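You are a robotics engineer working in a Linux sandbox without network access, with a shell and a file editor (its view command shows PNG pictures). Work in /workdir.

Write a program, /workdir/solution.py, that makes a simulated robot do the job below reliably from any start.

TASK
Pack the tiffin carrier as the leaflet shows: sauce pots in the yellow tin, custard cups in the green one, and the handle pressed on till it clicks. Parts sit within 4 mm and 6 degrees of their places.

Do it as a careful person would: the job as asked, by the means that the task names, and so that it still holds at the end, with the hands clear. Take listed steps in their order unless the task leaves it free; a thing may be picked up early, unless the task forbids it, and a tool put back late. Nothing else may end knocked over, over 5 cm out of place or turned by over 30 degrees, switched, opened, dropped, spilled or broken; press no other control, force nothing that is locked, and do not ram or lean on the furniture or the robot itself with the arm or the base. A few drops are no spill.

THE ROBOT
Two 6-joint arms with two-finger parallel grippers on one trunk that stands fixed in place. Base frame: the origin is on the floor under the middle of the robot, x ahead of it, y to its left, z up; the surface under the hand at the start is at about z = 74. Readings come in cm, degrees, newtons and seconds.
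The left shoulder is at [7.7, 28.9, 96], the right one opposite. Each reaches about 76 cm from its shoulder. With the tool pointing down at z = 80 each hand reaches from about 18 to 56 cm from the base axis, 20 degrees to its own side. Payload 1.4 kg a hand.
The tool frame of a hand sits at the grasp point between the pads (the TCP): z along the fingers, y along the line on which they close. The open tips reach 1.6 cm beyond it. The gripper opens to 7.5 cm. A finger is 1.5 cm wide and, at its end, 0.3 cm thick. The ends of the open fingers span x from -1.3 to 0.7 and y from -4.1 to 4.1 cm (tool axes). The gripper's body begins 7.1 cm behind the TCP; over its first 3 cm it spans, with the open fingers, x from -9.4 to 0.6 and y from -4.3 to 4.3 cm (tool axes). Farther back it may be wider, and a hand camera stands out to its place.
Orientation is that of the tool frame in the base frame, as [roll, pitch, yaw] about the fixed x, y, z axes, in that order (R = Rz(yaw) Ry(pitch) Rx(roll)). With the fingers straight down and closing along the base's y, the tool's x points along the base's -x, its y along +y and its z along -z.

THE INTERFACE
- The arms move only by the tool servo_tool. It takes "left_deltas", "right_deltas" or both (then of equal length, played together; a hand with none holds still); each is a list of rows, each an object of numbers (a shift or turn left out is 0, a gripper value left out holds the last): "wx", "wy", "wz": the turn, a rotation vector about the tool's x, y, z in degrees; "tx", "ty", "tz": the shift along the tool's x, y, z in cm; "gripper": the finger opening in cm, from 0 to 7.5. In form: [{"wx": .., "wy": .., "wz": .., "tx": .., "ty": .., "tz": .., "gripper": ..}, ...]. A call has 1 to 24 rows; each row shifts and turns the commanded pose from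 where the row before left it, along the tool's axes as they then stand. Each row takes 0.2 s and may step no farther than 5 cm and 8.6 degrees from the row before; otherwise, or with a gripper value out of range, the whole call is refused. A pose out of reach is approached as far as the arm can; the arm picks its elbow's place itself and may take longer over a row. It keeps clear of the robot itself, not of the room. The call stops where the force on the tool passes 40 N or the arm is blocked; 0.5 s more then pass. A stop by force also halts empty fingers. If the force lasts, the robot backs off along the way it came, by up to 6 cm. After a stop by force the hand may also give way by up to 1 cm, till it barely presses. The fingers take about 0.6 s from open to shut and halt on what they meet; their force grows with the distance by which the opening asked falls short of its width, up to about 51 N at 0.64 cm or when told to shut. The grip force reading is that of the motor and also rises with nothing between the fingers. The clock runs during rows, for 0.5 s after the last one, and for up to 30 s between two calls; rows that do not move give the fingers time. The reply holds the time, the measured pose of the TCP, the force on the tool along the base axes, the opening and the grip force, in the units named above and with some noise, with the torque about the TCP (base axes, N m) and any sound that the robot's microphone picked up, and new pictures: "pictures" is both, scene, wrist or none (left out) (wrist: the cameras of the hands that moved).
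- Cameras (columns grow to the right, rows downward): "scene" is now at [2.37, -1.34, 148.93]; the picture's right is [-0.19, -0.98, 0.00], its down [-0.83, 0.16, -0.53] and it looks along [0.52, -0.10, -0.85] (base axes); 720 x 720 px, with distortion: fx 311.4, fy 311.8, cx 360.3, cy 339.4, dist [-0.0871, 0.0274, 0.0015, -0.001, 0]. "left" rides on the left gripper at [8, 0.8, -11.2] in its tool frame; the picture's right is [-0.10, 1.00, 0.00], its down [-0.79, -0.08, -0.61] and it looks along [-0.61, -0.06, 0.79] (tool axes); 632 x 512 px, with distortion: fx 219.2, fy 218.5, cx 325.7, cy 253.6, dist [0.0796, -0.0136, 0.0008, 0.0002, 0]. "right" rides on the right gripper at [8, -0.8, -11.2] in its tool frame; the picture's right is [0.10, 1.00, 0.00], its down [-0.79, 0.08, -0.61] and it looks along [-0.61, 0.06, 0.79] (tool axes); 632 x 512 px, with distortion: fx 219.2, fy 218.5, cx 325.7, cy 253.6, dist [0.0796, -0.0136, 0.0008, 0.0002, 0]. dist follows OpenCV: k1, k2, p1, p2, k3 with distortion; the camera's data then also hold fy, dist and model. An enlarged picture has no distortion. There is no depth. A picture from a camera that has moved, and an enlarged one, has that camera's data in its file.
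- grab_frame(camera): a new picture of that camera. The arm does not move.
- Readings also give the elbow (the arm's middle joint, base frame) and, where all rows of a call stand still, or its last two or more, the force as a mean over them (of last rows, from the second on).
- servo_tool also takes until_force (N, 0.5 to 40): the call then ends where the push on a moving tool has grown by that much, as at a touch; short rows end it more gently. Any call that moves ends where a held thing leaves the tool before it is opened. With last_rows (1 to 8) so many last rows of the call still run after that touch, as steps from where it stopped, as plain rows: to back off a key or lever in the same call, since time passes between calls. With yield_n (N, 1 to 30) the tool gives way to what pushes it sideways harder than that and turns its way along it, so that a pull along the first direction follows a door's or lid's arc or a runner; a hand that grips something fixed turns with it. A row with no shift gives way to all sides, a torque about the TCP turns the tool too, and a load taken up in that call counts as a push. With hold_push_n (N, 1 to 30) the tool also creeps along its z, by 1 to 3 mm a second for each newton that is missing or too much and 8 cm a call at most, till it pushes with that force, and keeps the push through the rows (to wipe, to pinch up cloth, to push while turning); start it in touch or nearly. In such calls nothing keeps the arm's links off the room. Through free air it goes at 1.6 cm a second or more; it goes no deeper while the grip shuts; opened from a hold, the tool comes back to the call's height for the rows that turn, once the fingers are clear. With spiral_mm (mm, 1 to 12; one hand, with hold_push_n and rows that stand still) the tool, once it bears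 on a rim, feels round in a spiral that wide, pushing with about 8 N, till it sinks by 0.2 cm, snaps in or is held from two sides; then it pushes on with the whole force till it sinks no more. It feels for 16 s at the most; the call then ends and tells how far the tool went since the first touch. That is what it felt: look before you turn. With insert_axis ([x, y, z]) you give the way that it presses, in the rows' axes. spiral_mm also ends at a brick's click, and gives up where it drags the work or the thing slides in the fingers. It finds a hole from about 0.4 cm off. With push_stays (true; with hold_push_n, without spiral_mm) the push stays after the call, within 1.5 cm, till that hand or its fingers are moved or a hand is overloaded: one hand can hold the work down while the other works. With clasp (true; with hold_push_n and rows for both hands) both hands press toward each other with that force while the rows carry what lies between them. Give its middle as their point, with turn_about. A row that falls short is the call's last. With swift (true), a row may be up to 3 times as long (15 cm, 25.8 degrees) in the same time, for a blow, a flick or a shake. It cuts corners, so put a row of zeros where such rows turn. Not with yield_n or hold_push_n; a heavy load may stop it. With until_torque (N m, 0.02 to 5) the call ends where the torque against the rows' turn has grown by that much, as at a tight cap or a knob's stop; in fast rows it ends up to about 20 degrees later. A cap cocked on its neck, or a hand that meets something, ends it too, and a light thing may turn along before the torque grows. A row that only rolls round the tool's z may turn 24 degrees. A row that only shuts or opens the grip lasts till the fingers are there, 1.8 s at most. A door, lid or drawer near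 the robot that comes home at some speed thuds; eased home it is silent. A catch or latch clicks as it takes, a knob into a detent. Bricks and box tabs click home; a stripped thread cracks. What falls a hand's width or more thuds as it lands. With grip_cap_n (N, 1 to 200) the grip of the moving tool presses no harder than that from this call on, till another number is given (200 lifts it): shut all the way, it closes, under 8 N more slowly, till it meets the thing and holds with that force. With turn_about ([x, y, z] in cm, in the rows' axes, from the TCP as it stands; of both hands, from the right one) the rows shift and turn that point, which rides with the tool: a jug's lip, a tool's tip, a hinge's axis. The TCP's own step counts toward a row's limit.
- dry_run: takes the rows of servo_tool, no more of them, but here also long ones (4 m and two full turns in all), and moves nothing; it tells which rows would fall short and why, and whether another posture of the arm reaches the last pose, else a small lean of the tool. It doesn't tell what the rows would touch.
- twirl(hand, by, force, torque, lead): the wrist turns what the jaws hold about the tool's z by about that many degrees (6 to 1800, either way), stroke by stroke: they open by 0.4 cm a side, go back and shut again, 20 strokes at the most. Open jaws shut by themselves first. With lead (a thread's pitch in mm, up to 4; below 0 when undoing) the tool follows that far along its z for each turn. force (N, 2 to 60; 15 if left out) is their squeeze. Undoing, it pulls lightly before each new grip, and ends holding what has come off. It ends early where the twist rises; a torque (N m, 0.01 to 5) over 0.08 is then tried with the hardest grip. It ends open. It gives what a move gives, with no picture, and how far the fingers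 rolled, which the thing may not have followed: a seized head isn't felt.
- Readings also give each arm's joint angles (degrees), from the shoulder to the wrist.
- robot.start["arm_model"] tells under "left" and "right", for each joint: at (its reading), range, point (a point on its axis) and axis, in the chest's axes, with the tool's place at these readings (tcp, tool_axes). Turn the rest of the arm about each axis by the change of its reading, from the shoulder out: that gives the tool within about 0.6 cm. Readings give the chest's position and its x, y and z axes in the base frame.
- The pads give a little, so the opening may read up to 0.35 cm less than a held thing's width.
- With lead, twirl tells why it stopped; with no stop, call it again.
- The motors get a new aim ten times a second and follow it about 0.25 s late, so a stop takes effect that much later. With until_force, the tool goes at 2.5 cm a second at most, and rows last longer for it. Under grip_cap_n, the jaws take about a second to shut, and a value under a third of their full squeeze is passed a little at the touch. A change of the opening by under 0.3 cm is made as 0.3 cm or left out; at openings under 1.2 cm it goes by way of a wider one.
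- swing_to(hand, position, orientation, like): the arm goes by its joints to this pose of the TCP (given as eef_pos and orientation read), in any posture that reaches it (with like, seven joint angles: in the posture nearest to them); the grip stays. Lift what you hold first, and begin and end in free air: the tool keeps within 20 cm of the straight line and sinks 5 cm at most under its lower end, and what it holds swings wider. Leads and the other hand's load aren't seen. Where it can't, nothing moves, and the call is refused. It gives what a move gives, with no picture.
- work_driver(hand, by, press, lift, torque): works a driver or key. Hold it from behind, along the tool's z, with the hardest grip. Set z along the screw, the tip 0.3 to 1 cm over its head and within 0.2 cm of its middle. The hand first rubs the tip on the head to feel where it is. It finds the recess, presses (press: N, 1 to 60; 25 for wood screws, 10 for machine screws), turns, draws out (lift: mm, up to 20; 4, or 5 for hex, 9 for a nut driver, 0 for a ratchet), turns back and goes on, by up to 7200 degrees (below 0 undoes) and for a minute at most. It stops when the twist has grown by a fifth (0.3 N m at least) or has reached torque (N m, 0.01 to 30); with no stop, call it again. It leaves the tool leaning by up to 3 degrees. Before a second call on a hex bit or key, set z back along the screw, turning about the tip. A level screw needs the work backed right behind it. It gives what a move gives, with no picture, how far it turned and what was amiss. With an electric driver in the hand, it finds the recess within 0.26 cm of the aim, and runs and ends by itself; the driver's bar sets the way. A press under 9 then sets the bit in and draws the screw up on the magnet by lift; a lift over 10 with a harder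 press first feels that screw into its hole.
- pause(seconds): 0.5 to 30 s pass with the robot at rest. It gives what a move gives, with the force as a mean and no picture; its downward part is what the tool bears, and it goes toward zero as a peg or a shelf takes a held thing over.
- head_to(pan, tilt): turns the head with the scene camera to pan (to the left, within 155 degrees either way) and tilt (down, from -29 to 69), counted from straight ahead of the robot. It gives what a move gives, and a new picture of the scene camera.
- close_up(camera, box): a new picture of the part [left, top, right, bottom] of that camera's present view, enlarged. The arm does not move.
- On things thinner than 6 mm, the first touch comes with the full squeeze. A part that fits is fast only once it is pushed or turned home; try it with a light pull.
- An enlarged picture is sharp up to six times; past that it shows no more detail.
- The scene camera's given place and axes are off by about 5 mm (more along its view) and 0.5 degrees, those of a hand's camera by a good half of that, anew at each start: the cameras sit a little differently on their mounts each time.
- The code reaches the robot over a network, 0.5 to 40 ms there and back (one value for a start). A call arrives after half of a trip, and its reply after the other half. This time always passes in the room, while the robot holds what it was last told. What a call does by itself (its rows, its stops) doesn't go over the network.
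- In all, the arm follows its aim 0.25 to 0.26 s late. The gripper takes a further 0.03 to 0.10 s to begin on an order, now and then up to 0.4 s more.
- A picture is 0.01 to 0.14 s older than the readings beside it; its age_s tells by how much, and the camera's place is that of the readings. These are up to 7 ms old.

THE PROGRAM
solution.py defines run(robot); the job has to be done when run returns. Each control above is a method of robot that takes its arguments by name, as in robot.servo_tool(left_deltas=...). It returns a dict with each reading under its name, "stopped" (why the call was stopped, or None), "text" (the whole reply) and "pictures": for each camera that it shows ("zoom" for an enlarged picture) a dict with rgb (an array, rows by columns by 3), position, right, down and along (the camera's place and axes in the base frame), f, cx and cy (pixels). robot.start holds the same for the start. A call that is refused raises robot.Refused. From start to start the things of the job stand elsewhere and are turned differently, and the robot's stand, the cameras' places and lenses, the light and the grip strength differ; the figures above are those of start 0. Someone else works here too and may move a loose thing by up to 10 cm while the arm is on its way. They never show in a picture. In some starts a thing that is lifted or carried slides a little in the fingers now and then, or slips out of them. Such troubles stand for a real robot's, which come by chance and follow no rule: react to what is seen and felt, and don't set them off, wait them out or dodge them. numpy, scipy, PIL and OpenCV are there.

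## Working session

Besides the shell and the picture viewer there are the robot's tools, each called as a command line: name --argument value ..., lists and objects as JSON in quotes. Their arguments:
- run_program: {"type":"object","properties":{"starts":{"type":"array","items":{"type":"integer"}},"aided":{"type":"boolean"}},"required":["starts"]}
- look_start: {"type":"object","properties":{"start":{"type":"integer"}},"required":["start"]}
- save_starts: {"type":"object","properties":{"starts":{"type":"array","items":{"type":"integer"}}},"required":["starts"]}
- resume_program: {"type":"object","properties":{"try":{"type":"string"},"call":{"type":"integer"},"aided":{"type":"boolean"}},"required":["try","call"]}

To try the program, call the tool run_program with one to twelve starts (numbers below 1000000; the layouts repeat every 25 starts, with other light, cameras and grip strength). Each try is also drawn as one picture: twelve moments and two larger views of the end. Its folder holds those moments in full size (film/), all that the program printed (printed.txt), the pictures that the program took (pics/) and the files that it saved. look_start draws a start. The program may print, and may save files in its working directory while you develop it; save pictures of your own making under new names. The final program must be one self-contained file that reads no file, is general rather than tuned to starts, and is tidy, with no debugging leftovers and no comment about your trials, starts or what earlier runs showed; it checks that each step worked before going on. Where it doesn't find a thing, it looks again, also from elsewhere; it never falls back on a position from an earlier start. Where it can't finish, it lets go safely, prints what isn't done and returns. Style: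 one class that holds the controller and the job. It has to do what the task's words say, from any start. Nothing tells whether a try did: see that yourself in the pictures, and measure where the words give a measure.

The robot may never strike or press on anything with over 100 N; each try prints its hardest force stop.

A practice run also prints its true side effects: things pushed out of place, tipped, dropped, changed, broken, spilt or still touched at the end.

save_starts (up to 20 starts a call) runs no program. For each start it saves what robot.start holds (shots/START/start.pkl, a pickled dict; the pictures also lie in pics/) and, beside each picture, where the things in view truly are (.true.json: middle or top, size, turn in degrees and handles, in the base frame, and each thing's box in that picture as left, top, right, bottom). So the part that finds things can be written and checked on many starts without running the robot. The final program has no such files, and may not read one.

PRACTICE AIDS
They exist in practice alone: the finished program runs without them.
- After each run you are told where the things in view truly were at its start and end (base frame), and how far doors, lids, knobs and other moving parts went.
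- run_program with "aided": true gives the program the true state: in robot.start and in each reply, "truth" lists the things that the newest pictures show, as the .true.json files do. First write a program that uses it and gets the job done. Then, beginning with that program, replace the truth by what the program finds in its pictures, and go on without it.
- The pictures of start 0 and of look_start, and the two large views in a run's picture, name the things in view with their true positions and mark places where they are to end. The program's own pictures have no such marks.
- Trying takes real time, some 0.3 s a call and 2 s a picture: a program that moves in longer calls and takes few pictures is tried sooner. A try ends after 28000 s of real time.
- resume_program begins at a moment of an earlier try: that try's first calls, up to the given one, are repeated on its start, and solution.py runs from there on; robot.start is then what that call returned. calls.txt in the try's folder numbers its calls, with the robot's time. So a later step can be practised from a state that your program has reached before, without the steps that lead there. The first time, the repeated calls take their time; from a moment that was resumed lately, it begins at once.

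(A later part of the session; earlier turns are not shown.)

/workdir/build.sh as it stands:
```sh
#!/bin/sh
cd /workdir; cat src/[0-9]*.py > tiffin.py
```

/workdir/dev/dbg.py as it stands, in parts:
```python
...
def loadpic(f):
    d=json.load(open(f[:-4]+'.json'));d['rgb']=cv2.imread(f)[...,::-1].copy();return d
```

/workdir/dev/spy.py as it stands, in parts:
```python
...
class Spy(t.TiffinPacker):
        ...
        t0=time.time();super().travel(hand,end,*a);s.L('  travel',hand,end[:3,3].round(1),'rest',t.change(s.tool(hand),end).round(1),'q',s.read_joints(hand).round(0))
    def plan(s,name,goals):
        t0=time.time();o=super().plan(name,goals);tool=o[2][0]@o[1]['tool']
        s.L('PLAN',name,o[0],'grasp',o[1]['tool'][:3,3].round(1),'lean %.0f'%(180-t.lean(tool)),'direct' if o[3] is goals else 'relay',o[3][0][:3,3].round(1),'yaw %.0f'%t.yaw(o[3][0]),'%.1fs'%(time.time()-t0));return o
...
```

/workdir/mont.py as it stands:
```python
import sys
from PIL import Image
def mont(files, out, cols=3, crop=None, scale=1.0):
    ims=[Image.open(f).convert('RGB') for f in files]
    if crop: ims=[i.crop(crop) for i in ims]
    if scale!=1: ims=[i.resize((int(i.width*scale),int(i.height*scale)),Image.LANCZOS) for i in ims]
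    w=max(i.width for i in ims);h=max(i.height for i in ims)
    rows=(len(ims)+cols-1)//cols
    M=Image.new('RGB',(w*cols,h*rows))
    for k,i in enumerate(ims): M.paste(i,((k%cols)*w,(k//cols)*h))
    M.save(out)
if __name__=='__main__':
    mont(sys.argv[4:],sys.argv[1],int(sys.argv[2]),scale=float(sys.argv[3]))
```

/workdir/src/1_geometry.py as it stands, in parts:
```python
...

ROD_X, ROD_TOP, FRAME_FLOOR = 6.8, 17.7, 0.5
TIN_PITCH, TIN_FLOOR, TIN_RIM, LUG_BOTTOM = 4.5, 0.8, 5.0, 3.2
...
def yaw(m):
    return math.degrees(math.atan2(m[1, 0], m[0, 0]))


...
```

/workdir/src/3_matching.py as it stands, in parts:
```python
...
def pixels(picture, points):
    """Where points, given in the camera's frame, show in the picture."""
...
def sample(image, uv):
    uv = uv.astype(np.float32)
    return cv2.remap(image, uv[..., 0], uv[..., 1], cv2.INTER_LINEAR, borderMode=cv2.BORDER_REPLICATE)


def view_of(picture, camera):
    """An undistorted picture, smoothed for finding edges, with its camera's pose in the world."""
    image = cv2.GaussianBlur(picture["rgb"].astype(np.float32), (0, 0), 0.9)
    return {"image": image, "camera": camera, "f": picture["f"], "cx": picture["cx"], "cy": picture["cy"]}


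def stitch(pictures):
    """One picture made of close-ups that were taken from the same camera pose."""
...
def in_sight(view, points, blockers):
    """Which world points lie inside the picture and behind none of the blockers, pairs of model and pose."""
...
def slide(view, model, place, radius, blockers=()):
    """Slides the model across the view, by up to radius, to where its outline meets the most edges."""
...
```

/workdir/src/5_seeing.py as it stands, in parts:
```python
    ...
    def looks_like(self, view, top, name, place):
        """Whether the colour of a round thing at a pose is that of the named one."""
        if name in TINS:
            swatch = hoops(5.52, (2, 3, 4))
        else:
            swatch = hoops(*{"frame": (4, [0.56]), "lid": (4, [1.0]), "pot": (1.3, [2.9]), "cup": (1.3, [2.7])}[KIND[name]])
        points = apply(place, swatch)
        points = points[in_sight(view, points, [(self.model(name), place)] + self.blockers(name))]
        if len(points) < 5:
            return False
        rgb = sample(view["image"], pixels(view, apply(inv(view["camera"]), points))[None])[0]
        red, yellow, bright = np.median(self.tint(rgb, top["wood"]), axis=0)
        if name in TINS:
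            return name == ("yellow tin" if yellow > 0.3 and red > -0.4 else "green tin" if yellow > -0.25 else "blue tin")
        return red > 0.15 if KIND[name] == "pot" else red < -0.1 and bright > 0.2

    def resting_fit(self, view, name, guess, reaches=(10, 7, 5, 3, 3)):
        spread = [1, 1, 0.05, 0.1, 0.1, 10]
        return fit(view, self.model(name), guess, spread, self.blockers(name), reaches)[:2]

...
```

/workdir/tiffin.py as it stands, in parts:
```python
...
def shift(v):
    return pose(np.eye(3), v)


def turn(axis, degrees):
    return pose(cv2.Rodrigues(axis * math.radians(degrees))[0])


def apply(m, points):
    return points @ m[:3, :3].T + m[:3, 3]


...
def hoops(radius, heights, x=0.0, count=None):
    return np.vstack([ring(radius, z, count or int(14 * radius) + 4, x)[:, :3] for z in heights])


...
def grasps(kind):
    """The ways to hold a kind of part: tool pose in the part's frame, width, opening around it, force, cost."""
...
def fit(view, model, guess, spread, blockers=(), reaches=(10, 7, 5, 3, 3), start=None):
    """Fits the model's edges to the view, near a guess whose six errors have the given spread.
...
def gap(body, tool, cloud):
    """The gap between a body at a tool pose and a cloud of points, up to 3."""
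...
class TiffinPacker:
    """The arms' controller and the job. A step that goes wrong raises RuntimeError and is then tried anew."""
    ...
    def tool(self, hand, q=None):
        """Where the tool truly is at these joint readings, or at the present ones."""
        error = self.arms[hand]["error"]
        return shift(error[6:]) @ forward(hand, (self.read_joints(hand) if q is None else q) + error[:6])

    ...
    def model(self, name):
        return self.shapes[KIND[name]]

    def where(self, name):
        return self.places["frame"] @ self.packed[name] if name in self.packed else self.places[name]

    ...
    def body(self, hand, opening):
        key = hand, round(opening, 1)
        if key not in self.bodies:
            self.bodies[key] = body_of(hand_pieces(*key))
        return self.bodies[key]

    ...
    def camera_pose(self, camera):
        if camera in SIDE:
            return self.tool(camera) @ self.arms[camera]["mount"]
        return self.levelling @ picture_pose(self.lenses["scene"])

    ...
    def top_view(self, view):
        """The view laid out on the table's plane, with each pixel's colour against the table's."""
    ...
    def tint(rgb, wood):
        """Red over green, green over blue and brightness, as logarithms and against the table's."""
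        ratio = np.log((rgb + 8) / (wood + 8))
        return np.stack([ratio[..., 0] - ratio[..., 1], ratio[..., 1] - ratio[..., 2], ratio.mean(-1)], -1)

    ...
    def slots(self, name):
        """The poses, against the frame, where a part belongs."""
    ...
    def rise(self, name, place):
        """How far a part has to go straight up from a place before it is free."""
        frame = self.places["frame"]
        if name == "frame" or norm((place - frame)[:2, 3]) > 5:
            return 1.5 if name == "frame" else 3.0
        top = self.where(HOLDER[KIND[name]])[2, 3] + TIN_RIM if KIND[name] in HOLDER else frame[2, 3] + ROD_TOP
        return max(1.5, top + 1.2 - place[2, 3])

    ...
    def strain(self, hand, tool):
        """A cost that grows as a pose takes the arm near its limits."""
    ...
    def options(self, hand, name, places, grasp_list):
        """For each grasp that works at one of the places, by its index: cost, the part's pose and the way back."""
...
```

```bash
cd /workdir && cat > dev/t3.py <<'E'
from dbg import *
import glob
class R: pass
def go(p,v,truth,tag):
    top=p.top_view(v);out=[]
    for name in t.TINS:
        g=[x for x in truth if x['name']==name][0]
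        place=t.shift([*g['centre'][:2],74])@t.turn(t.Z,g['yaw'])
        place=t.fit(v,p.model(name),place,[1,1,.05,.1,.1,10],start=t.slide(v,p.model(name),place,1.5))[0]
        pts=t.apply(place,t.hoops(5.52,(2,3,4)));pts=pts[t.in_sight(v,pts,[(p.model(name),place)])]
        rgb=t.sample(v['image'],t.pixels(v,t.apply(np.linalg.inv(v['camera']),pts))[None])[0]
        out.append('%s %s %s'%(name[0],np.median(rgb,0).round(0),np.median(p.tint(rgb,top['wood']),0)))
    print(tag,top['wood'].round(0),' | '.join(out))
d='runs/012_start4/pics/'
R.start=pickle.load(open('shots/4/start.pkl','rb'));p=t.TiffinPacker(R)
r,zs=pickle.load(open('runs/011_start4/log.pkl','rb'));p.reply=r
p.lenses['scene']=loadpic(d+'001_scene.png')
v=t.view_of(t.stitch([loadpic(d+'011_zoom.png'),loadpic(d+'012_zoom.png')]),p.camera_pose('scene'))
go(p,v,r['truth'],'x')
for f in sorted(glob.glob('runs/011_start*/log.pkl')):
    r,zs=pickle.load(open(f,'rb'));i=int(f.split('start')[1].split('/')[0])
    R.start=pickle.load(open(f'shots/{i}/start.pkl','rb'));p=t.TiffinPacker(R);p.reply=r;p.lenses['scene']=r['pictures']['scene']
    go(p,t.view_of(t.stitch(zs),p.camera_pose('scene')),r['truth'],i)
E
python3 dev/t3.py; ls shots
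```

```text
x [145. 113.  93.] b [102. 107. 112.] [-0.27 -0.24 -0.07] | y [180. 155.  79.] [-0.05  0.47  0.14] | g [102. 128.  96.] [-0.4   0.09 -0.07]
1 [128. 103.  84.] b [85. 91. 98.] [-0.26 -0.27 -0.12] | y [140. 113.  53.] [ 0.    0.71 -0.1 ] | g [ 90. 114.  91.] [-0.36  0.05 -0.05]
10 [93. 74. 60.] b [65. 64. 70.] [-0.26 -0.26 -0.13] | y [110.  89.  41.] [-0.01  0.66  0.01] | g [72. 97. 74.] [-0.32  0.07  0.05]
2 [120.  89.  68.] b [79. 77. 80.] [-0.29 -0.32 -0.14] | y [119.  93.  45.] [-0.03  0.56 -0.13] | g [73. 91. 69.] [-0.38 -0.   -0.15]
3 [91. 70. 53.] b [54. 63. 70.] [-0.35 -0.37 -0.13] | y [95. 76. 35.] [-0.03  0.62 -0.09] | g [60. 76. 60.] [-0.45  0.   -0.07]
4 [145. 112.  92.] b [ 99. 107. 107.] [-0.28 -0.25 -0.08] | y [183. 156.  80.] [-0.05  0.47  0.16] | g [104. 133. 100.] [-0.41  0.09 -0.03]
7 [150. 100.  71.] b [93. 93. 96.] [-0.41 -0.38 -0.1 ] | y [168. 115.  35.] [-0.02  0.74 -0.12] | g [110. 115.  83.] [-0.43  0.   -0.  ]
0
1
10
11
12
2
3
4
5
6
7
8
9
```

```bash
cd /workdir && sed -i 's/"green tin" if yellow > -0.25/"green tin" if yellow > -0.12/; s/"yellow tin" if yellow > 0.3 and red > -0.4/"yellow tin" if yellow > 0.27 and red > -0.3/' src/5_seeing.py && ./build.sh
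```

```text
(no output)
```

run_program --starts '[4]' --aided true

```text
start 4: the program ran to its end; ended at 161 s after 148 calls; force stops 0; side effects: none; picture: runs/013_start4/film.png
truly, at the start (base frame, cm): carrier frame middle [46.9, -10.3, 82.8], turned -89.0 degrees; blue tin middle [37.0, 9.6, 76.5], turned 168.0 degrees; yellow tin middle [31.2, -10.1, 76.5], turned 78.0 degrees; green tin middle [39.0, -29.0, 76.5], turned -90.0 degrees; sauce pot middle [54.9, 8.6, 75.4], turned -6.0 degrees; sauce pot middle [51.4, 20.6, 75.4], turned -91.0 degrees; custard cup middle [33.6, -42.6, 75.3], turned 132.0 degrees; custard cup middle [35.3, -50.8, 75.3], turned -77.0 degrees; cream lid middle [62.8, -10.5, 75.6], turned -23.0 degrees; carrier handle middle [61.2, -37.5, 75.7], turned -45.0 degrees; peg board middle [60.8, -43.3, 75.1], turned -114.0 degrees
truly, at the end (base frame, cm): carrier frame middle [45.8, -10.3, 82.8], turned -64.0 degrees; blue tin middle [45.9, -10.4, 77.3], turned 117.0 degrees; yellow tin middle [46.0, -10.4, 81.8], turned 117.0 degrees; green tin middle [39.0, -29.0, 76.5], turned -90.0 degrees; sauce pot middle [54.9, 8.6, 75.4], turned -6.0 degrees; sauce pot middle [51.4, 20.6, 75.4], turned -91.0 degrees; custard cup middle [33.6, -42.6, 75.3], turned 132.0 degrees; custard cup middle [35.3, -50.8, 75.3], turned -77.0 degrees; cream lid middle [62.8, -10.5, 75.6], turned -23.0 degrees; carrier handle middle [61.2, -37.5, 75.7], turned -45.0 degrees
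, in plan
    t0=time.time();o=super().plan(name,goals);tool=o[2][0]@o[1]['tool']
                     ~~~~~~~~~~~~^^^^^^^^^^^^
  File "/workdir/tiffin.py", line 1114, in plan
    raise RuntimeError(f"no grasp brings the {name} to its place")
RuntimeError: no grasp brings the first pot to its place
```

```bash
cd /workdir && cut -c1-170 runs/013_start4/log.txt | head -150
```

```text
  5     8s SURVEY missing [] table 74.00 frame [-0.1 -0.2  0.1] -1; handle [ 0.1 -0.5 -0.5] -0
  6     8s   fit#1 scene frame q0.89 d [-0.05 -0.03  0.02  0.26 -0.11  0.2 ]  [-0.1 -0.2  0.1] -1
  7     8s   fit#2 scene blue tin q0.96 d [-0.03 -0.02  0.    0.23 -0.04 -0.04]  [-0.1 -0.1  0.3] -1
  8     8s   fit#3 scene yellow tin q0.87 d [ 0.01 -0.03 -0.12  0.18 -0.02  0.07]  [-0.2 -0.2  0.1] -0
  9     8s   fit#4 scene green tin q0.96 d [ 0.02 -0.06 -0.15  0.22 -0.03  0.13]  [-0.3 -0.2  0.1] -0
 11     8s SURVEY missing [] table 73.93 frame [-0.1 -0.5 -0. ] -1; handle [-0.3 -0.6  0.1] -0
 11     8s PLAN frame right grasp [ 6.8 -0.4 14.2] lean 16 direct [ 45.5 -10.7  73.9] yaw 116 0.0s
 14    18s   travel right [ 29.9 -11.4  88.5] rest [-0.1 -0.1 -0.2 -0.7 -0.   0.5] q [ 38.  15. 108.  51.  89.   0.]
 15    18s   fit#5 hand yellow tin q0.95 d [-0.03  1.04  0.06  1.56  0.22 -0.07] 
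 15    18s      err r [-0.2 -0.   0.3  0.5  1.3 -0.4 -0.  -0.1  0. ]
 17    23s   travel right [ 46.4 -17.6  95.7] rest [ 0.3 -0.  -0.3  0.2 -0.1 -0.6] q [18. 29. 72. 63. 93. 16.]
 18    23s   fit#6 hand frame q0.89 d [ 0.13 -0.29  0.16 -0.26 -0.19 -0.58] 
 18    23s      err r [ 0.2  0.2  0.3  0.3  1.  -0.5  0.  -0.2  0. ]
 21    26s   settle 3 from [ 0.28 -0.27 -2.1  -0.03 -0.3  -1.17] to [-0.01  0.1  -0.2   0.08  0.02  0.26]
 22    28s   straight rest [-0.11  0.04 -0.34 -0.3   0.52  0.24] open 2.99
 23    28s   fit#7 hand frame q0.84 d [-0.09  0.05  0.03  0.17  0.02  0.14] 
 23    28s      err r [ 0.1  0.3  0.2  0.4  1.2 -0.4  0.  -0.2 -0. ]
 24    29s   settle 1 from [-0.18  0.08 -0.73 -0.18  0.56  0.37] to [ 0.1  -0.06  0.05  0.    0.26 -0.18]
 26    32s   straight rest [ 0.77  0.41  0.59  1.17 -2.2  -0.38] open 0.55
 27    32s   fit#8 hand frame q0.90 d [-0.16  0.03 -0.07 -0.51  0.02  0.01] 
 28    34s   travel right [ 48.3 -17.   89.6] rest [-0.3  0.3  0.7  1.2  0.2  0.6] q [17. 35. 78. 50. 87. -8.]
 29    34s   fit#9 hand frame q0.94 d [-0.   -0.02  0.01 -0.   -0.04  0.03] 
 31    36s   settle 2 from [-0.33  0.32  0.15  1.24  0.26  0.62] to [ 0.09  0.07  0.04  0.02 -0.33 -0.27]
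 32    38s   straight rest [-0.13  0.09 -0.47 -0.11  0.38 -0.11] open 0.55
 34    42s   straight rest [-0.16  0.01 -1.03 -0.56  1.4   0.14] open 3.04
 35    47s   travel right [ 21.2 -45.8 107.4] rest [-0.1 -0.5 -0.2 -0.3  1.2 -0.5] q [-45. -15.  94.  82.  89.   0.]
 37    47s SURVEY missing [] table 73.93 frame [-0.1 -0.5 -0.1] -0; handle [-0.3 -0.6  0.1] -0
 37    47s PLAN blue tin left grasp [ 0.1 -5.4  5.3] lean 40 direct [ 45.7 -10.8  74.4] yaw -64 0.1s
 41    54s   travel left [35.7  9.9 88.5] rest [-0.4  0.1 -0.3  0.1  0.4 -0.3] q [34. 27. 92. 56. 90.  0.]
 42    54s   fit#10 hand blue tin q0.93 d [-0.19 -0.43  0.07 -2.68  0.81  0.3 ] 
 42    54s      err l [ 0.9  0.4 -0.2  0.5  2.5  0.3  0.1 -0.3  0.1]
 44    59s   travel left [35.8  3.9 82.7] rest [ 0.4 -0.3  0.1 -0.9 -0.6  0.5] q [ 48.  19. 126.   5. 114.  36.]
 45    59s   fit#11 hand blue tin q0.84 d [-0.05 -0.3   0.11 -0.64 -0.11  0.25] 
 45    59s      err l [ 0.7  0.5 -0.1  0.6  2.6 -0.2  0.1 -0.3  0. ]
 46    60s   settle 1 from [ 0.34 -0.56 -1.78 -1.5  -0.76  0.73] to [ 0.07 -0.14  0.11 -0.18 -0.03  0.14]
 47    61s   straight rest [-0.06  0.07 -0.07  0.37  0.15 -0.12] open 2.11
 48    61s   fit#12 hand blue tin q0.84 d [-0.09  0.02 -0.06  0.05  0.15  0.05] 
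 48    61s      err l [ 0.7  0.4 -0.1  0.6  2.6 -0.3  0.1 -0.3  0. ]
 49    62s   settle 1 from [-0.14  0.08 -0.53  0.43  0.28 -0.11] to [ 0.01 -0.04  0.12  0.1  -0.19 -0.27]
 51    65s   straight rest [ 0.45 -0.4   0.9  -1.52 -1.78 -0.31] open 0.42
 52    65s   fit#13 hand blue tin q0.87 d [-0.18  0.01 -0.01 -0.07  0.21  1.02] 
 54    72s   travel left [ 41.  -13.3  98. ] rest [ 0.6 -0.2  0.6 -1.  -1.5  1. ] q [50. 38. 61. 43. 82. -5.]
 55    72s   fit#14 scene frame q0.80 d [-0.03 -0.01  0.03  0.01 -0.04  0.09]  [-0.1 -0.6 -0.1] 0
 56    72s   fit#15 hand blue tin q0.87 d [ 0.   -0.   -0.01 -0.08  0.06  0.03] 
 57    72s   fit#16 hand frame q0.85 d [ 0.32 -0.09  0.6  -0.74 -0.49 -0.11] 
 57    72s      err l [ 1.   0.9  0.2  0.6  2.9  0.   0.2 -0.3  0.1]
 57    72s   fit#17 scene blue tin q0.75 d [-0.16  0.09  0.08  0.12  0.32  0.02]  [-0.3 -0.3  0. ] 0
 57    72s      err l [ 1.2  0.8  0.   0.8  3.1  0.1  0.2 -0.2  0. ]
 58    73s   settle 1 from [ 0.92 -0.23  1.15 -1.6  -1.97  0.91] to [ 0.05 -0.14  0.15 -0.12 -0.17 -0.36]
 59    73s   fit#18 scene frame q0.82 d [-0.03  0.    0.03 -0.02 -0.03 -0.02]  [-0.1 -0.5 -0. ] 0
 60    73s   fit#19 hand blue tin q0.89 d [ 0.   -0.   -0.   -0.02  0.02 -0.  ] 
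 61    73s   fit#20 hand frame q0.85 d [ 0.27  0.43  0.14  0.15 -0.22  0.68] 
 61    73s      err l [ 1.6  0.8 -0.   0.8  2.9  0.2  0.2 -0.2  0. ]
 61    73s   fit#21 scene blue tin q0.84 d [-0.05 -0.06  0.05  0.04  0.18 -0.21]  [-0.2 -0.5  0.2] -0
 61    73s      err l [ 1.6  0.9 -0.   0.8  2.9  0.1  0.2 -0.2  0.1]
 62    74s   settle 1 from [ 0.33  0.19  0.18 -0.04 -0.36  0.17] to [-0.16  0.1  -0.06  0.29  0.37  0.18]
 63    74s   fit#22 scene frame q0.85 d [-0.01 -0.    0.02 -0.   -0.01  0.04]  [-0.2 -0.5 -0. ] 0
 64    74s   fit#23 hand blue tin q0.90 d [-0.    0.   -0.   -0.    0.02  0.01] 
 65    74s   fit#24 hand frame q0.89 d [-0.1   0.04  0.12  0.2  -0.29  0.02] 
 65    74s      err l [ 1.6  0.9 -0.   0.8  2.9  0.1  0.2 -0.2  0.1]
 65    74s   fit#25 scene blue tin q0.85 d [-0.07 -0.01  0.06 -0.01  0.24  0.05]  [-0.2 -0.5  0.1] -0
 65    74s      err l [ 1.6  0.9 -0.   0.8  2.9  0.2  0.2 -0.2  0.1]
 66    74s   fit#26 scene frame q0.85 d [-0.01  0.    0.02 -0.   -0.    0.02]  [-0.2 -0.5 -0. ] 0
 67    74s   fit#27 hand blue tin q0.88 d [-0.    0.   -0.    0.    0.    0.01] 
 68    74s   fit#28 hand frame q0.94 d [-0.11 -0.01 -0.05  0.12 -0.57  0.22] 
 68    74s      err l [ 1.6  0.9 -0.   0.7  2.9  0.2  0.2 -0.2  0.1]
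 68    74s   fit#29 scene blue tin q0.86 d [-0.04 -0.01  0.06 -0.09  0.24 -0.02]  [-0.3 -0.5  0.1] -0
 68    74s      err l [ 1.6  0.9 -0.   0.7  2.9  0.2  0.2 -0.2  0.1]
 72    78s   settle 4 from [-0.2   0.1  -3.93  0.33  0.31  0.18] to [-0.02 -0.01 -0.06  0.07 -0.2   0.14]
 73    78s   fit#30 scene frame q0.83 d [-0.01 -0.01  0.01  0.04 -0.    0.  ]  [-0.2 -0.6 -0. ] 0
 74    78s   fit#31 hand blue tin q0.87 d [-0.   -0.   -0.   -0.03  0.04 -0.  ] 
 75    78s   fit#32 hand frame q0.80 d [-0.15 -0.06 -0.11  0.08  0.23 -0.17] 
 75    78s      err l [ 1.5  0.8 -0.1  0.7  3.   0.1  0.2 -0.2  0.1]
 75    78s   fit#33 scene blue tin q0.83 d [-0.04  0.02  0.15  0.06  0.21  0.03]  [-0.3 -0.4  0.2] 0
 75    78s      err l [ 1.4  0.9 -0.2  0.8  2.9  0.1  0.2 -0.2  0.1]
 78    81s   settle 3 from [-0.2  -0.1  -0.15  0.25 -0.16  0.01] to [ 0.06  0.    0.    0.13 -0.31 -0.13]
 79    81s   fit#34 scene frame q0.85 d [ 0.02  0.    0.    0.02  0.   -0.03]  [-0.2 -0.6  0. ] 0
 80    81s   fit#35 hand blue tin q0.88 d [ 0.   -0.   -0.   -0.02  0.03  0.  ] 
 81    81s   fit#36 hand frame q0.81 d [-0.28 -0.23  0.09 -0.33  0.09 -0.33] 
 81    81s      err l [ 1.2  0.9 -0.2  0.8  3.1  0.1  0.2 -0.2  0. ]
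 81    81s   fit#37 scene blue tin q0.84 d [ 0.01  0.03  0.06 -0.    0.16  0.07]  [-0.3 -0.5  0.2] -0
 81    81s      err l [ 1.2  0.9 -0.3  0.9  3.1  0.1  0.2 -0.2  0. ]
 85    85s   settle 4 from [-0.16 -0.19  0.05  0.01 -0.27 -0.48] to [ 0.1   0.23 -0.33  0.31  0.01  0.06]
 86    85s   fit#38 scene frame q0.84 d [-0.03 -0.    0.01  0.01 -0.    0.  ]  [-0.2 -0.6  0. ] 0
 87    85s   fit#39 hand blue tin q0.87 d [-0.   -0.   -0.   -0.02  0.02 -0.  ] 
 88    85s   fit#40 hand frame q0.82 d [ 0.01 -0.    0.03 -0.05 -0.03 -0.02] 
 88    85s      err l [ 1.2  1.  -0.3  0.9  3.1  0.1  0.2 -0.2  0. ]
 88    85s   fit#41 scene blue tin q0.81 d [-0.05  0.02  0.07 -0.06  0.19 -0.01]  [-0.2 -0.5  0.2] 0
 88    85s      err l [ 1.2  0.9 -0.3  0.9  3.1  0.1  0.2 -0.2  0. ]
 92    89s   settle 4 from [ 0.09  0.21 -0.31  0.3  -0.05  0.06] to [ 0.13  0.23 -0.18  0.39  0.    0.16]
 93    89s   fit#42 scene frame q0.83 d [-0.   -0.    0.01  0.01  0.   -0.01]  [-0.2 -0.6  0. ] 0
 94    89s   fit#43 hand blue tin q0.88 d [-0.    0.   -0.   -0.01  0.01  0.01] 
 95    89s   fit#44 hand frame q0.83 d [-0.01  0.01 -0.03 -0.15 -0.24  0.07] 
 95    89s      err l [ 1.2  0.9 -0.3  1.   3.1  0.1  0.2 -0.2  0. ]
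 95    89s   fit#45 scene blue tin q0.83 d [-0.05  0.03  0.06  0.05  0.17  0.01]  [-0.3 -0.5  0.2] -0
 95    89s      err l [ 1.2  0.9 -0.3  1.   3.1  0.1  0.2 -0.2  0. ]
 99    92s   settle 4 from [ 0.15  0.22 -0.21  0.38 -0.03  0.15] to [ 0.1   0.17 -0.16  0.04  0.1   0.3 ]
100    92s   fit#46 scene frame q0.85 d [-0.   -0.    0.01  0.01  0.    0.01]  [-0.2 -0.6  0. ] 0
101    92s   fit#47 hand blue tin q0.88 d [-0.   -0.   -0.   -0.02  0.02 -0.01] 
102    92s   fit#48 hand frame q0.86 d [ 0.01  0.11 -0.08  0.25  0.17  0.13] 
102    92s      err l [ 1.3  0.8 -0.3  1.   3.   0.1  0.2 -0.2  0. ]
102    92s   fit#49 scene blue tin q0.83 d [-0.04  0.04  0.07 -0.06  0.27 -0.07]  [-0.2 -0.5  0.1] -0
102    92s      err l [ 1.2  0.8 -0.3  1.   3.   0.1  0.2 -0.2  0. ]
106    96s   settle 4 from [ 0.12  0.21 -0.26  0.22  0.13  0.39] to [ 0.19 -0.05  0.29 -0.33 -0.13  0.32]
108   105s   straight rest [-0.11 -0.01 -0.33 -0.36 -0.04 -0.54] open 0.42
110   107s   straight rest [-0.15  0.02 -0.11  0.08  0.05 -0.1 ] open 2.13
112   117s   travel left [ 21.4  45.5 107.4] rest [ 0.3  0.2 -0.3 -0.6  0.4  0.6] q [-45. -15.  94.  82.  90.  -1.]
113   117s   fit#50 scene frame q0.74 d [ 0.02  0.01  0.   -0.02  0.02  0.25]  [-0.2 -0.5  0.1] 0
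113   117s   fit#51 scene blue tin q0.90 d [ 0.1  -0.07  0.09 -0.1   0.13  0.23]  [-0.2 -0.5  0.1] -1
113   117s PACKED blue tin [ 0.11  0.03  0.59 -0.13 -0.02 -0.01] [([45.8, -10.3, 82.8], -64.0, 0), ([45.9, -10.4, 77.3], 117.0, 0)]
115   117s   fit#52 scene frame q0.71 d [ 0.02 -0.03  0.   -0.    0.   -0.07]  [-0.1 -0.6  0.1] 0
115   117s SURVEY missing [] table 73.93 frame [-0.1 -0.6  0.1] 0; handle [-0.4 -0.5  0.1] -0
115   117s PLAN yellow tin right grasp [-0.  -0.4  3.2] lean 16 direct [ 45.7 -10.9  79.1] yaw -64 0.1s
118   125s   travel right [ 30.6 -10.5  83. ] rest [-0.5 -0.6 -0.3 -0.9  0.5 -0.5] q [ 39.  15. 121.  32. 101.  51.]
119   125s   fit#53 hand yellow tin q0.90 d [-0.08  0.11 -0.19 -0.03  0.22  0.24] 
119   125s      err r [ 0.1  0.   0.2  0.5  1.3 -0.3  0.  -0.2  0.1]
120   126s   settle 1 from [-0.52 -0.49 -2.51 -0.93  0.7  -0.32] to [ 0.06  0.03  0.03  0.06 -0.13 -0.2 ]
121   128s   straight rest [ 0.03  0.   -0.07 -0.08  0.11 -0.05] open 2.34
122   128s   fit#54 hand yellow tin q0.81 d [-0.04 -0.    0.    0.24 -0.01  0.14] 
122   128s      err r [ 0.   0.1  0.1  0.7  1.4 -0.3  0.  -0.2  0. ]
123   129s   settle 1 from [-0.01 -0.   -0.46  0.06  0.12  0.03] to [ 0.03 -0.08 -0.02 -0.16  0.08  0.47]
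125   132s   straight rest [ 0.26  0.2   0.17  0.59 -0.86  0.01] open 0.26
126   132s   fit#55 hand yellow tin q0.85 d [-0.06  0.09  0.07  0.11  0.21 -0.33] 
128   140s   travel right [ 45.4 -11.   96.1] rest [-0.  -0.  -0.2 -0.   0.3 -0.1] q [26. 32. 67. 64. 89.  0.]
129   140s   fit#56 scene frame q0.70 d [-0.06  0.02  0.01  0.02  0.02 -0.09]  [-0.2 -0.6  0.1] 0
130   140s   fit#57 hand yellow tin q0.83 d [ 0.    0.    0.    0.02 -0.09 -0.08] 
131   140s   fit#58 hand blue tin q0.83 d [ 0.31 -0.13  0.15  0.18 -0.22 -0.03] 
131   140s      err r [ 0.3  0.1  0.2  0.8  1.5 -0.   0.  -0.2  0. ]
131   140s   fit#59 scene yellow tin q0.84 d [-0.08  0.    0.   -0.07  0.01  0.16]  [-0.3 -0.5  0.1] -0
131   140s      err r [ 0.4  0.   0.3  0.7  1.5 -0.  -0.  -0.2 -0. ]
132   140s   fit#60 scene frame q0.76 d [-0.01  0.    0.01  0.01  0.   -0.06]  [-0.2 -0.5  0.1] 0
133   140s   fit#61 hand yellow tin q0.82 d [ 0.   -0.   -0.   -0.01  0.   -0.02] 
134   140s   fit#62 hand blue tin q0.87 d [-0.06 -0.03 -0.05 -0.    0.02  0.18] 
134   140s      err r [ 0.4 -0.   0.2  0.7  1.5 -0.  -0.  -0.2 -0.1]
134   140s   fit#63 scene yellow tin q0.85 d [ 0.03  0.02  0.05 -0.01  0.1   0.16]  [-0.3 -0.4  0.2] -1
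134   140s      err r [ 0.4  0.1  0.2  0.7  1.5 -0.  -0.  -0.2 -0. ]
136   142s   settle 2 from [ 0.15 -0.19 -3.99  0.12  0.27 -0.25] to [ 0.02  0.    0.02  0.08 -0.08 -0.  ]
137   142s   fit#64 scene frame q0.72 d [-0.01 -0.01  0.01 -0.03 -0.01 -0.06]  [-0.2 -0.6  0.2] 0
138   142s   fit#65 hand yellow tin q0.83 d [0.   0.   0.   0.02 0.   0.02] 
139   142s   fit#66 hand blue tin q0.86 d [ 0.    0.02 -0.02  0.04 -0.06  0.15] 
139   142s      err r [ 0.3  0.   0.2  0.8  1.5  0.  -0.  -0.2 -0. ]
139   142s   fit#67 scene yellow tin q0.85 d [-0.03  0.02  0.03  0.04  0.1   0.27]  [-0.3 -0.5  0.2] -1
139   142s      err r [ 0.4  0.   0.2  0.8  1.5 -0.  -0.  -0.2 -0. ]
141   149s   straight rest [-0.08 -0.03 -0.35 -0.13  0.26 -0.17] open 0.26
143   153s   straight rest [-0.29 -0.03  0.33 -0.04 -0.13  0.17] open 2.34
145   160s   travel right [ 21.  -45.7 107.4] rest [ 0.1 -0.2 -0.1  1.   0.2 -0.9] q [-44. -15.  95.  82.  90.  -0.]
146   160s   fit#68 scene frame q0.77 d [ 0.04  0.03  0.    0.03 -0.    0.37]  [-0.2 -0.5  0.2] 0
146   160s   fit#69 scene yellow tin q0.94 d [ 0.17  0.01  0.07 -0.06  0.1   0.31]  [-0.3 -0.4  0.1] -1
146   160s PACKED yellow tin [ 0.07  0.1   5.07 -0.13 -0.04 -0.06] [([45.8, -10.3, 82.8], -64.0, 0), ([46.0, -10.4, 81.8], 117.0, 0)]
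148   160s   fit#70 scene frame q0.65 d [ 0.13 -0.11 -0.   -0.01  0.    0.17]  [-0.1 -0.6  0.2] 1
```

View /workdir/runs/013_start4/film.png

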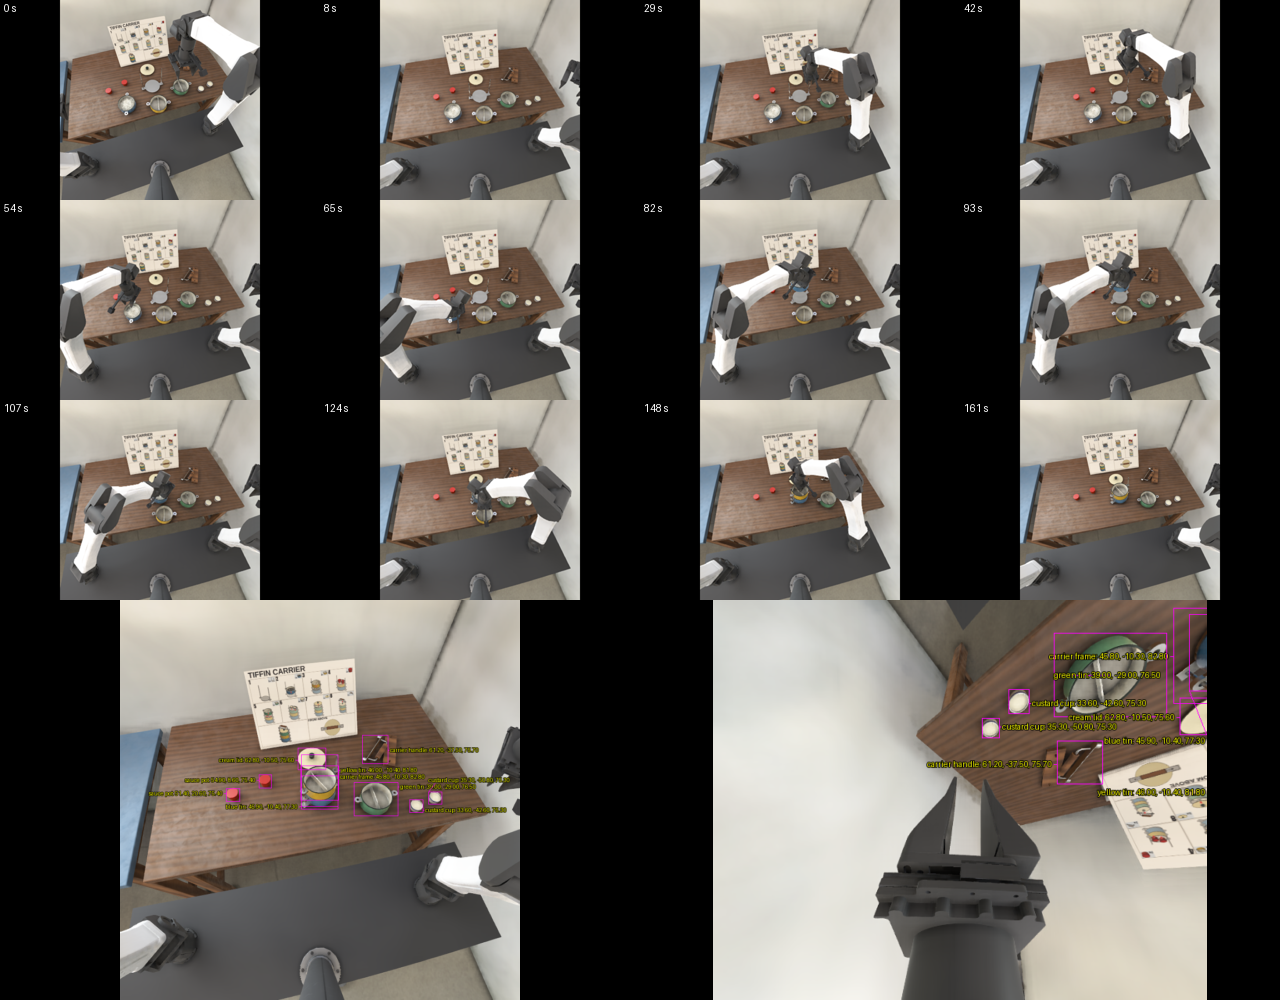

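```bash
cd /workdir && python3 - <<'E'
p='dev/spy.py';s=open(p).read()
s=s.replace('''    def plan(s,name,goals):
        t0''','''    def dump(s,tag,*extra):
        d={k:v for k,v in s.__dict__.items() if k not in('robot','shapes','bodies','keep')};d['reply']={k:v for k,v in s.reply.items() if k!='pictures'}
        d['lenses']={k:dict(v,rgb=np.zeros_like(v['rgb'][...,:1],dtype=bool)) for k,v in s.lenses.items()}
        import gzip;pickle.dump((d,extra),gzip.open('s%03d_%s.pkz'%(s.robot.n,tag.replace(' ','_')),'wb'))
    def plan(s,name,goals):
        s.dump(name,name,goals);t0''')
open(p,'w').write(s)
p='dev/dbg.py';s=open(p).read()
s+='''
def state(f):
    import gzip
    class R: start=pickle.load(open('/workdir/shots/4/start.pkl','rb'))
    p=t.TiffinPacker(R);d,extra=pickle.load(gzip.open(f));p.__dict__.update(d);return p,extra
'''
open(p,'w').write(s)
p='src/1_geometry.py';s=open(p).read()
s=s.replace("6.8, 17.7, 0.5","6.8, 17.7, 0.75")
open(p,'w').write(s)
p='src/5_seeing.py';s=open(p).read()
s=s.replace('''        spread = [1, 1, 0.05, 0.1, 0.1, 10]
        return fit''','''        guess, spread = shift([*guess[:2, 3], self.table]) @ turn(Z, yaw(guess)), [1, 1, 0.05, 0.1, 0.1, 10]
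        return fit''')
open(p,'w').write(s)
E
./build.sh
cat > dev/t4.py <<'E'
from dbg import *
class R: start=pickle.load(open('/workdir/shots/4/start.pkl','rb'))
p=t.TiffinPacker(R);p.table_edge=np.array([22,-66.])
P=lambda x,y,a=0:t.shift([x,y,74])@t.turn(t.Z,a)
p.places={'frame':P(45.8,-10.3,-64),'green tin':P(39,-29,90),'first pot':P(54.9,8.6),'second pot':P(51.4,20.6),'lid':P(62.8,-10.5)}
p.packed={'blue tin':t.shift(t.Z*.75),'yellow tin':t.shift(t.Z*5.25)}
name='first pot';goals=[p.places['frame']@s for s in p.slots(name)];gl=dict(enumerate(t.grasps('pot')))
for h in t.SIDE:
    print(h,'take',{k:round(v[0],1) for k,v in p.options(h,name,[p.where(name)],gl).items()})
    print(h,'leave',{k:round(v[0],1) for k,v in p.options(h,name,goals,gl).items()})
cloud=p.cloud(name)
for i,g in gl.items():
  for a in range(0,360,15):
    pl=goals[0]@t.turn(t.Z,a);tool=pl@g['tool'];b=p.body('right',g['opening']);r=p.rise(name,pl)
    gp=[t.gap(b,t.shift(t.Z*z)@tool,cloud) for z in (0,1.5,3,5,7)]
    if min(gp)>-.1: print(i,a,'%.1f'%r,np.array(gp),p.strain('right',tool),t.gap(b,tool,t.apply(pl,p.model(name)['cloud'])))
E
python3 dev/t4.py
```

```text
left take {0: np.float64(0.6), 1: np.float64(1.3), 3: np.float64(0.6), 4: np.float64(0.5), 5: np.float64(0.7), 6: np.float64(0.9), 7: np.float64(1.0)}
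left leave {}
right take {5: np.float64(1.4), 6: np.float64(0.9), 7: np.float64(1.0)}
right leave {}
1 0 5.4 [-0.01 -0.    0.57  2.25  3.  ] 0.0 0.7023785877156805
2 0 5.4 [0.1  0.36 0.6  2.   2.83] 0.0 0.7023785877156801
2 15 5.4 [-0.01  0.02  0.26  1.99  2.64] 0.0 0.7023785877156818
2 345 5.4 [-0.01  0.02  0.26  1.99  2.64] 0.17276209390456285 0.7023785877156818
3 0 5.4 [0.03 0.35 0.58 1.86 2.59] 0.0 0.702378587715681
3 15 5.4 [-0.05  0.02  0.31  1.69  2.24] 0.0 0.702378587715681
3 345 5.4 [-0.05  0.02  0.31  1.69  2.24] 0.5447489417349779 0.7023785877156805
5 165 5.4 [-0.06  0.14  0.57  1.63  2.72] 0.0 0.7023785877156814
5 195 5.4 [-0.06  0.14  0.57  1.63  2.72] 0.9741088238471846 0.7023785877156823
6 165 5.4 [0.09 0.16 0.55 1.59 2.37] 0.0 0.7023785877156796
6 195 5.4 [0.09 0.16 0.55 1.59 2.37] inf 0.7023785877156818
```

```bash
cd /workdir && cat >> dev/t4.py <<'E'
for i in (1,2,3,4):
    g=gl[i];pl=goals[0];tool=pl@g['tool'];b=p.body('right',g['opening'])
    pts=(cloud-tool[:3,3])@tool[:3,:3];h=np.maximum.reduceat(b['planes'][:,:3]@pts.T+b['planes'][:,3:],b['firsts'])
    for k in range(len(h)):
        j=h[k].argmin()
        if h[k,j]<.8: print(i,k,'%.2f'%h[k,j],pts[j],t.apply(np.linalg.inv(p.places['frame']),cloud[j]))
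print(np.linalg.inv(p.places['frame'])@goals[0])
E
python3 dev/t4.py | tail -32; python3 - <<'E'
import json,glob
for x in json.load(open(glob.glob('/workdir/shots/4/pics/*scene.true.json')[0])): print(x)
E
```

```text
2 15 5.4 [-0.01  0.02  0.26  1.99  2.64] 0.0 0.7023785877156818
2 345 5.4 [-0.01  0.02  0.26  1.99  2.64] 0.17276209390456285 0.7023785877156818
3 0 5.4 [0.03 0.35 0.58 1.86 2.59] 0.0 0.702378587715681
3 15 5.4 [-0.05  0.02  0.31  1.69  2.24] 0.0 0.702378587715681
3 345 5.4 [-0.05  0.02  0.31  1.69  2.24] 0.5447489417349779 0.7023785877156805
5 165 5.4 [-0.06  0.14  0.57  1.63  2.72] 0.0 0.7023785877156814
5 195 5.4 [-0.06  0.14  0.57  1.63  2.72] 0.9741088238471846 0.7023785877156823
6 165 5.4 [0.09 0.16 0.55 1.59 2.37] 0.0 0.7023785877156796
6 195 5.4 [0.09 0.16 0.55 1.59 2.37] inf 0.7023785877156818
1 0 0.28 [ 0.88 -3.68 -1.15] [-3.68 -3.68 10.25]
1 1 0.28 [ 0.88 -3.68 -1.15] [-3.68 -3.68 10.25]
1 4 0.28 [ 0.88  3.68 -1.15] [-3.68  3.68 10.25]
1 5 0.28 [ 0.88  3.68 -1.15] [-3.68  3.68 10.25]
1 8 -0.01 [-9.39 -0.21 -7.13] [ 6.59 -0.21 16.23]
2 0 0.12 [ 0.61 -3.68 -1.18] [-3.68 -3.68 10.25]
2 1 0.10 [ 0.61 -3.68 -1.18] [-3.68 -3.68 10.25]
2 4 0.12 [ 0.61  3.68 -1.18] [-3.68  3.68 10.25]
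2 5 0.10 [ 0.61  3.68 -1.18] [-3.68  3.68 10.25]
3 0 0.12 [ 0.63 -3.36 -1.27] [-3.97 -3.36 10.25]
3 1 0.03 [ 0.63 -3.36 -1.27] [-3.97 -3.36 10.25]
3 4 0.12 [ 0.63  3.36 -1.27] [-3.97  3.36 10.25]
3 5 0.03 [ 0.63  3.36 -1.27] [-3.97  3.36 10.25]
3 8 0.49 [ 1.09  0.21 -9.15] [-6.59  0.21 17.7 ]
4 0 0.12 [ 0.06 -3.68 -1.18] [-3.68 -3.68 10.25]
4 1 -0.15 [ 0.32 -3.36 -1.3 ] [-3.97 -3.36 10.25]
4 4 0.12 [ 0.06  3.68 -1.18] [-3.68  3.68 10.25]
4 5 -0.15 [ 0.32  3.36 -1.3 ] [-3.97  3.36 10.25]
4 8 -1.05 [-0.45  0.21 -9.16] [-6.59  0.21 17.7 ]
[[ 1.    0.    0.   -2.65]
 [ 0.    1.    0.    0.  ]
 [ 0.    0.    1.    6.05]
 [ 0.    0.    0.    1.  ]]
time_s
things
```

```bash
cd /workdir && python3 - <<'E'
import json,glob
for x in json.load(open(glob.glob('/workdir/shots/4/pics/*scene.true.json')[0]))['things']: print(x)
E
ls start0 start0/pics pics
```

```text
{'name': 'carrier frame', 'centre': [46.9, -10.3, 82.8], 'size': [15.8, 10.8, 17.7], 'yaw': -89.0, 'tilt': 0, 'foot_top_z': [74.0, 91.7], 'box': [286, 245, 371, 334]}
{'name': 'blue tin', 'centre': [37.0, 9.6, 76.5], 'size': [15.6, 11.0, 5.0], 'yaw': 168.0, 'tilt': 0, 'foot_top_z': [74.0, 79.0], 'box': [208, 334, 275, 417]}
{'name': 'yellow tin', 'centre': [31.2, -10.1, 76.5], 'size': [15.6, 11.0, 5.0], 'yaw': 78.0, 'tilt': 0, 'foot_top_z': [74.0, 79.0], 'box': [311, 341, 399, 407]}
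{'name': 'green tin', 'centre': [39.0, -29.0, 76.5], 'size': [15.6, 11.0, 5.0], 'yaw': -90.0, 'tilt': 0, 'foot_top_z': [74.0, 79.0], 'box': [397, 283, 473, 342]}
{'name': 'sauce pot', 'centre': [54.9, 8.6, 75.4], 'size': [4.2, 4.2, 2.9], 'yaw': -6.0, 'tilt': 0, 'foot_top_z': [74.0, 76.9], 'box': [221, 287, 244, 310]}
{'name': 'sauce pot', 'centre': [51.4, 20.6, 75.4], 'size': [4.2, 4.2, 2.9], 'yaw': -91.0, 'tilt': 0, 'foot_top_z': [74.0, 76.9], 'box': [163, 316, 189, 340]}
{'name': 'custard cup', 'centre': [33.6, -42.6, 75.3], 'size': [4.2, 4.2, 2.7], 'yaw': 132.0, 'tilt': 0, 'foot_top_z': [74.0, 76.7], 'box': [495, 309, 519, 331]}
{'name': 'custard cup', 'centre': [35.3, -50.8, 75.3], 'size': [4.2, 4.2, 2.7], 'yaw': -77.0, 'tilt': 0, 'foot_top_z': [74.0, 76.7], 'box': [527, 292, 551, 313]}
{'name': 'cream lid', 'centre': [62.8, -10.5, 75.6], 'size': [11.1, 11.1, 3.2], 'yaw': -23.0, 'tilt': 0, 'foot_top_z': [74.0, 77.2], 'box': [289, 230, 339, 271]}
{'name': 'carrier handle', 'centre': [61.2, -37.5, 75.7], 'size': [15.4, 2.0, 5.8], 'yaw': -45.0, 'tilt': 82, 'foot_top_z': [73.7, 77.7], 'box': [406, 221, 434, 248]}
{'name': 'peg board', 'centre': [60.8, -43.3, 75.1], 'size': [5.0, 17.0, 2.3], 'yaw': -114.0, 'tilt': 0, 'foot_top_z': [74.0, 76.3], 'box': [443, 238, 466, 256]}
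pics:

start0:
pics

start0/pics:
000_left.json
000_left.png
000_right.json
000_right.png
000_scene.json
000_scene.png
```

View /workdir/runs/012_start4/pics/008_zoom.png

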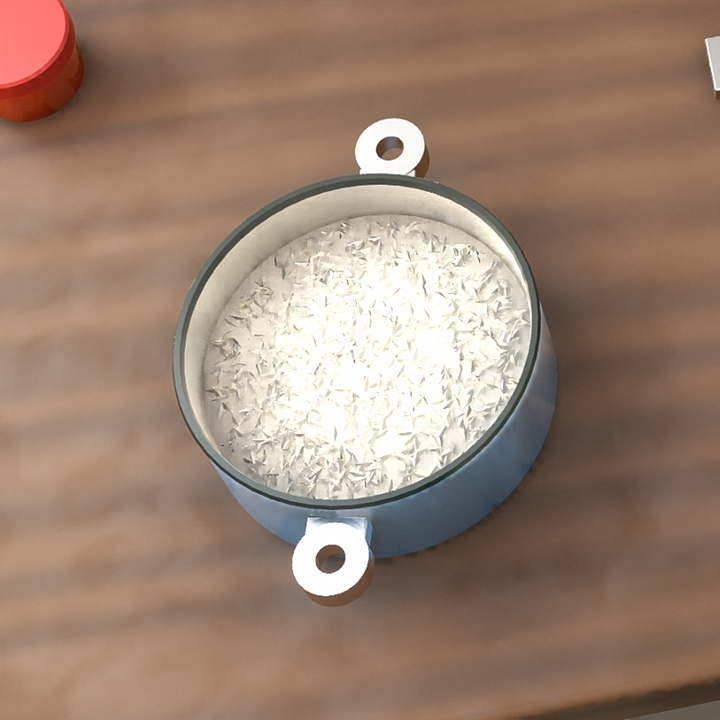

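```bash
cd /workdir && python3 - <<'E'
import cv2,glob
for f in sorted(glob.glob('runs/00[13]_start0/pics/*zoom.png')): print(f,cv2.imread(f).shape)
E
```

```text
runs/001_start0/pics/001_zoom.png (720, 720, 3)
runs/001_start0/pics/002_zoom.png (720, 720, 3)
runs/001_start0/pics/003_zoom.png (720, 720, 3)
runs/001_start0/pics/004_zoom.png (720, 720, 3)
runs/001_start0/pics/005_zoom.png (720, 720, 3)
runs/001_start0/pics/006_zoom.png (720, 720, 3)
runs/001_start0/pics/007_zoom.png (720, 720, 3)
runs/001_start0/pics/008_zoom.png (511, 632, 3)
runs/001_start0/pics/009_zoom.png (511, 632, 3)
runs/001_start0/pics/010_zoom.png (511, 632, 3)
```

```bash
cd /workdir && python3 mont.py /tmp/m.png 4 0.5 runs/001_start0/pics/00[1-7]_zoom.png
```

```text
(no output)
```

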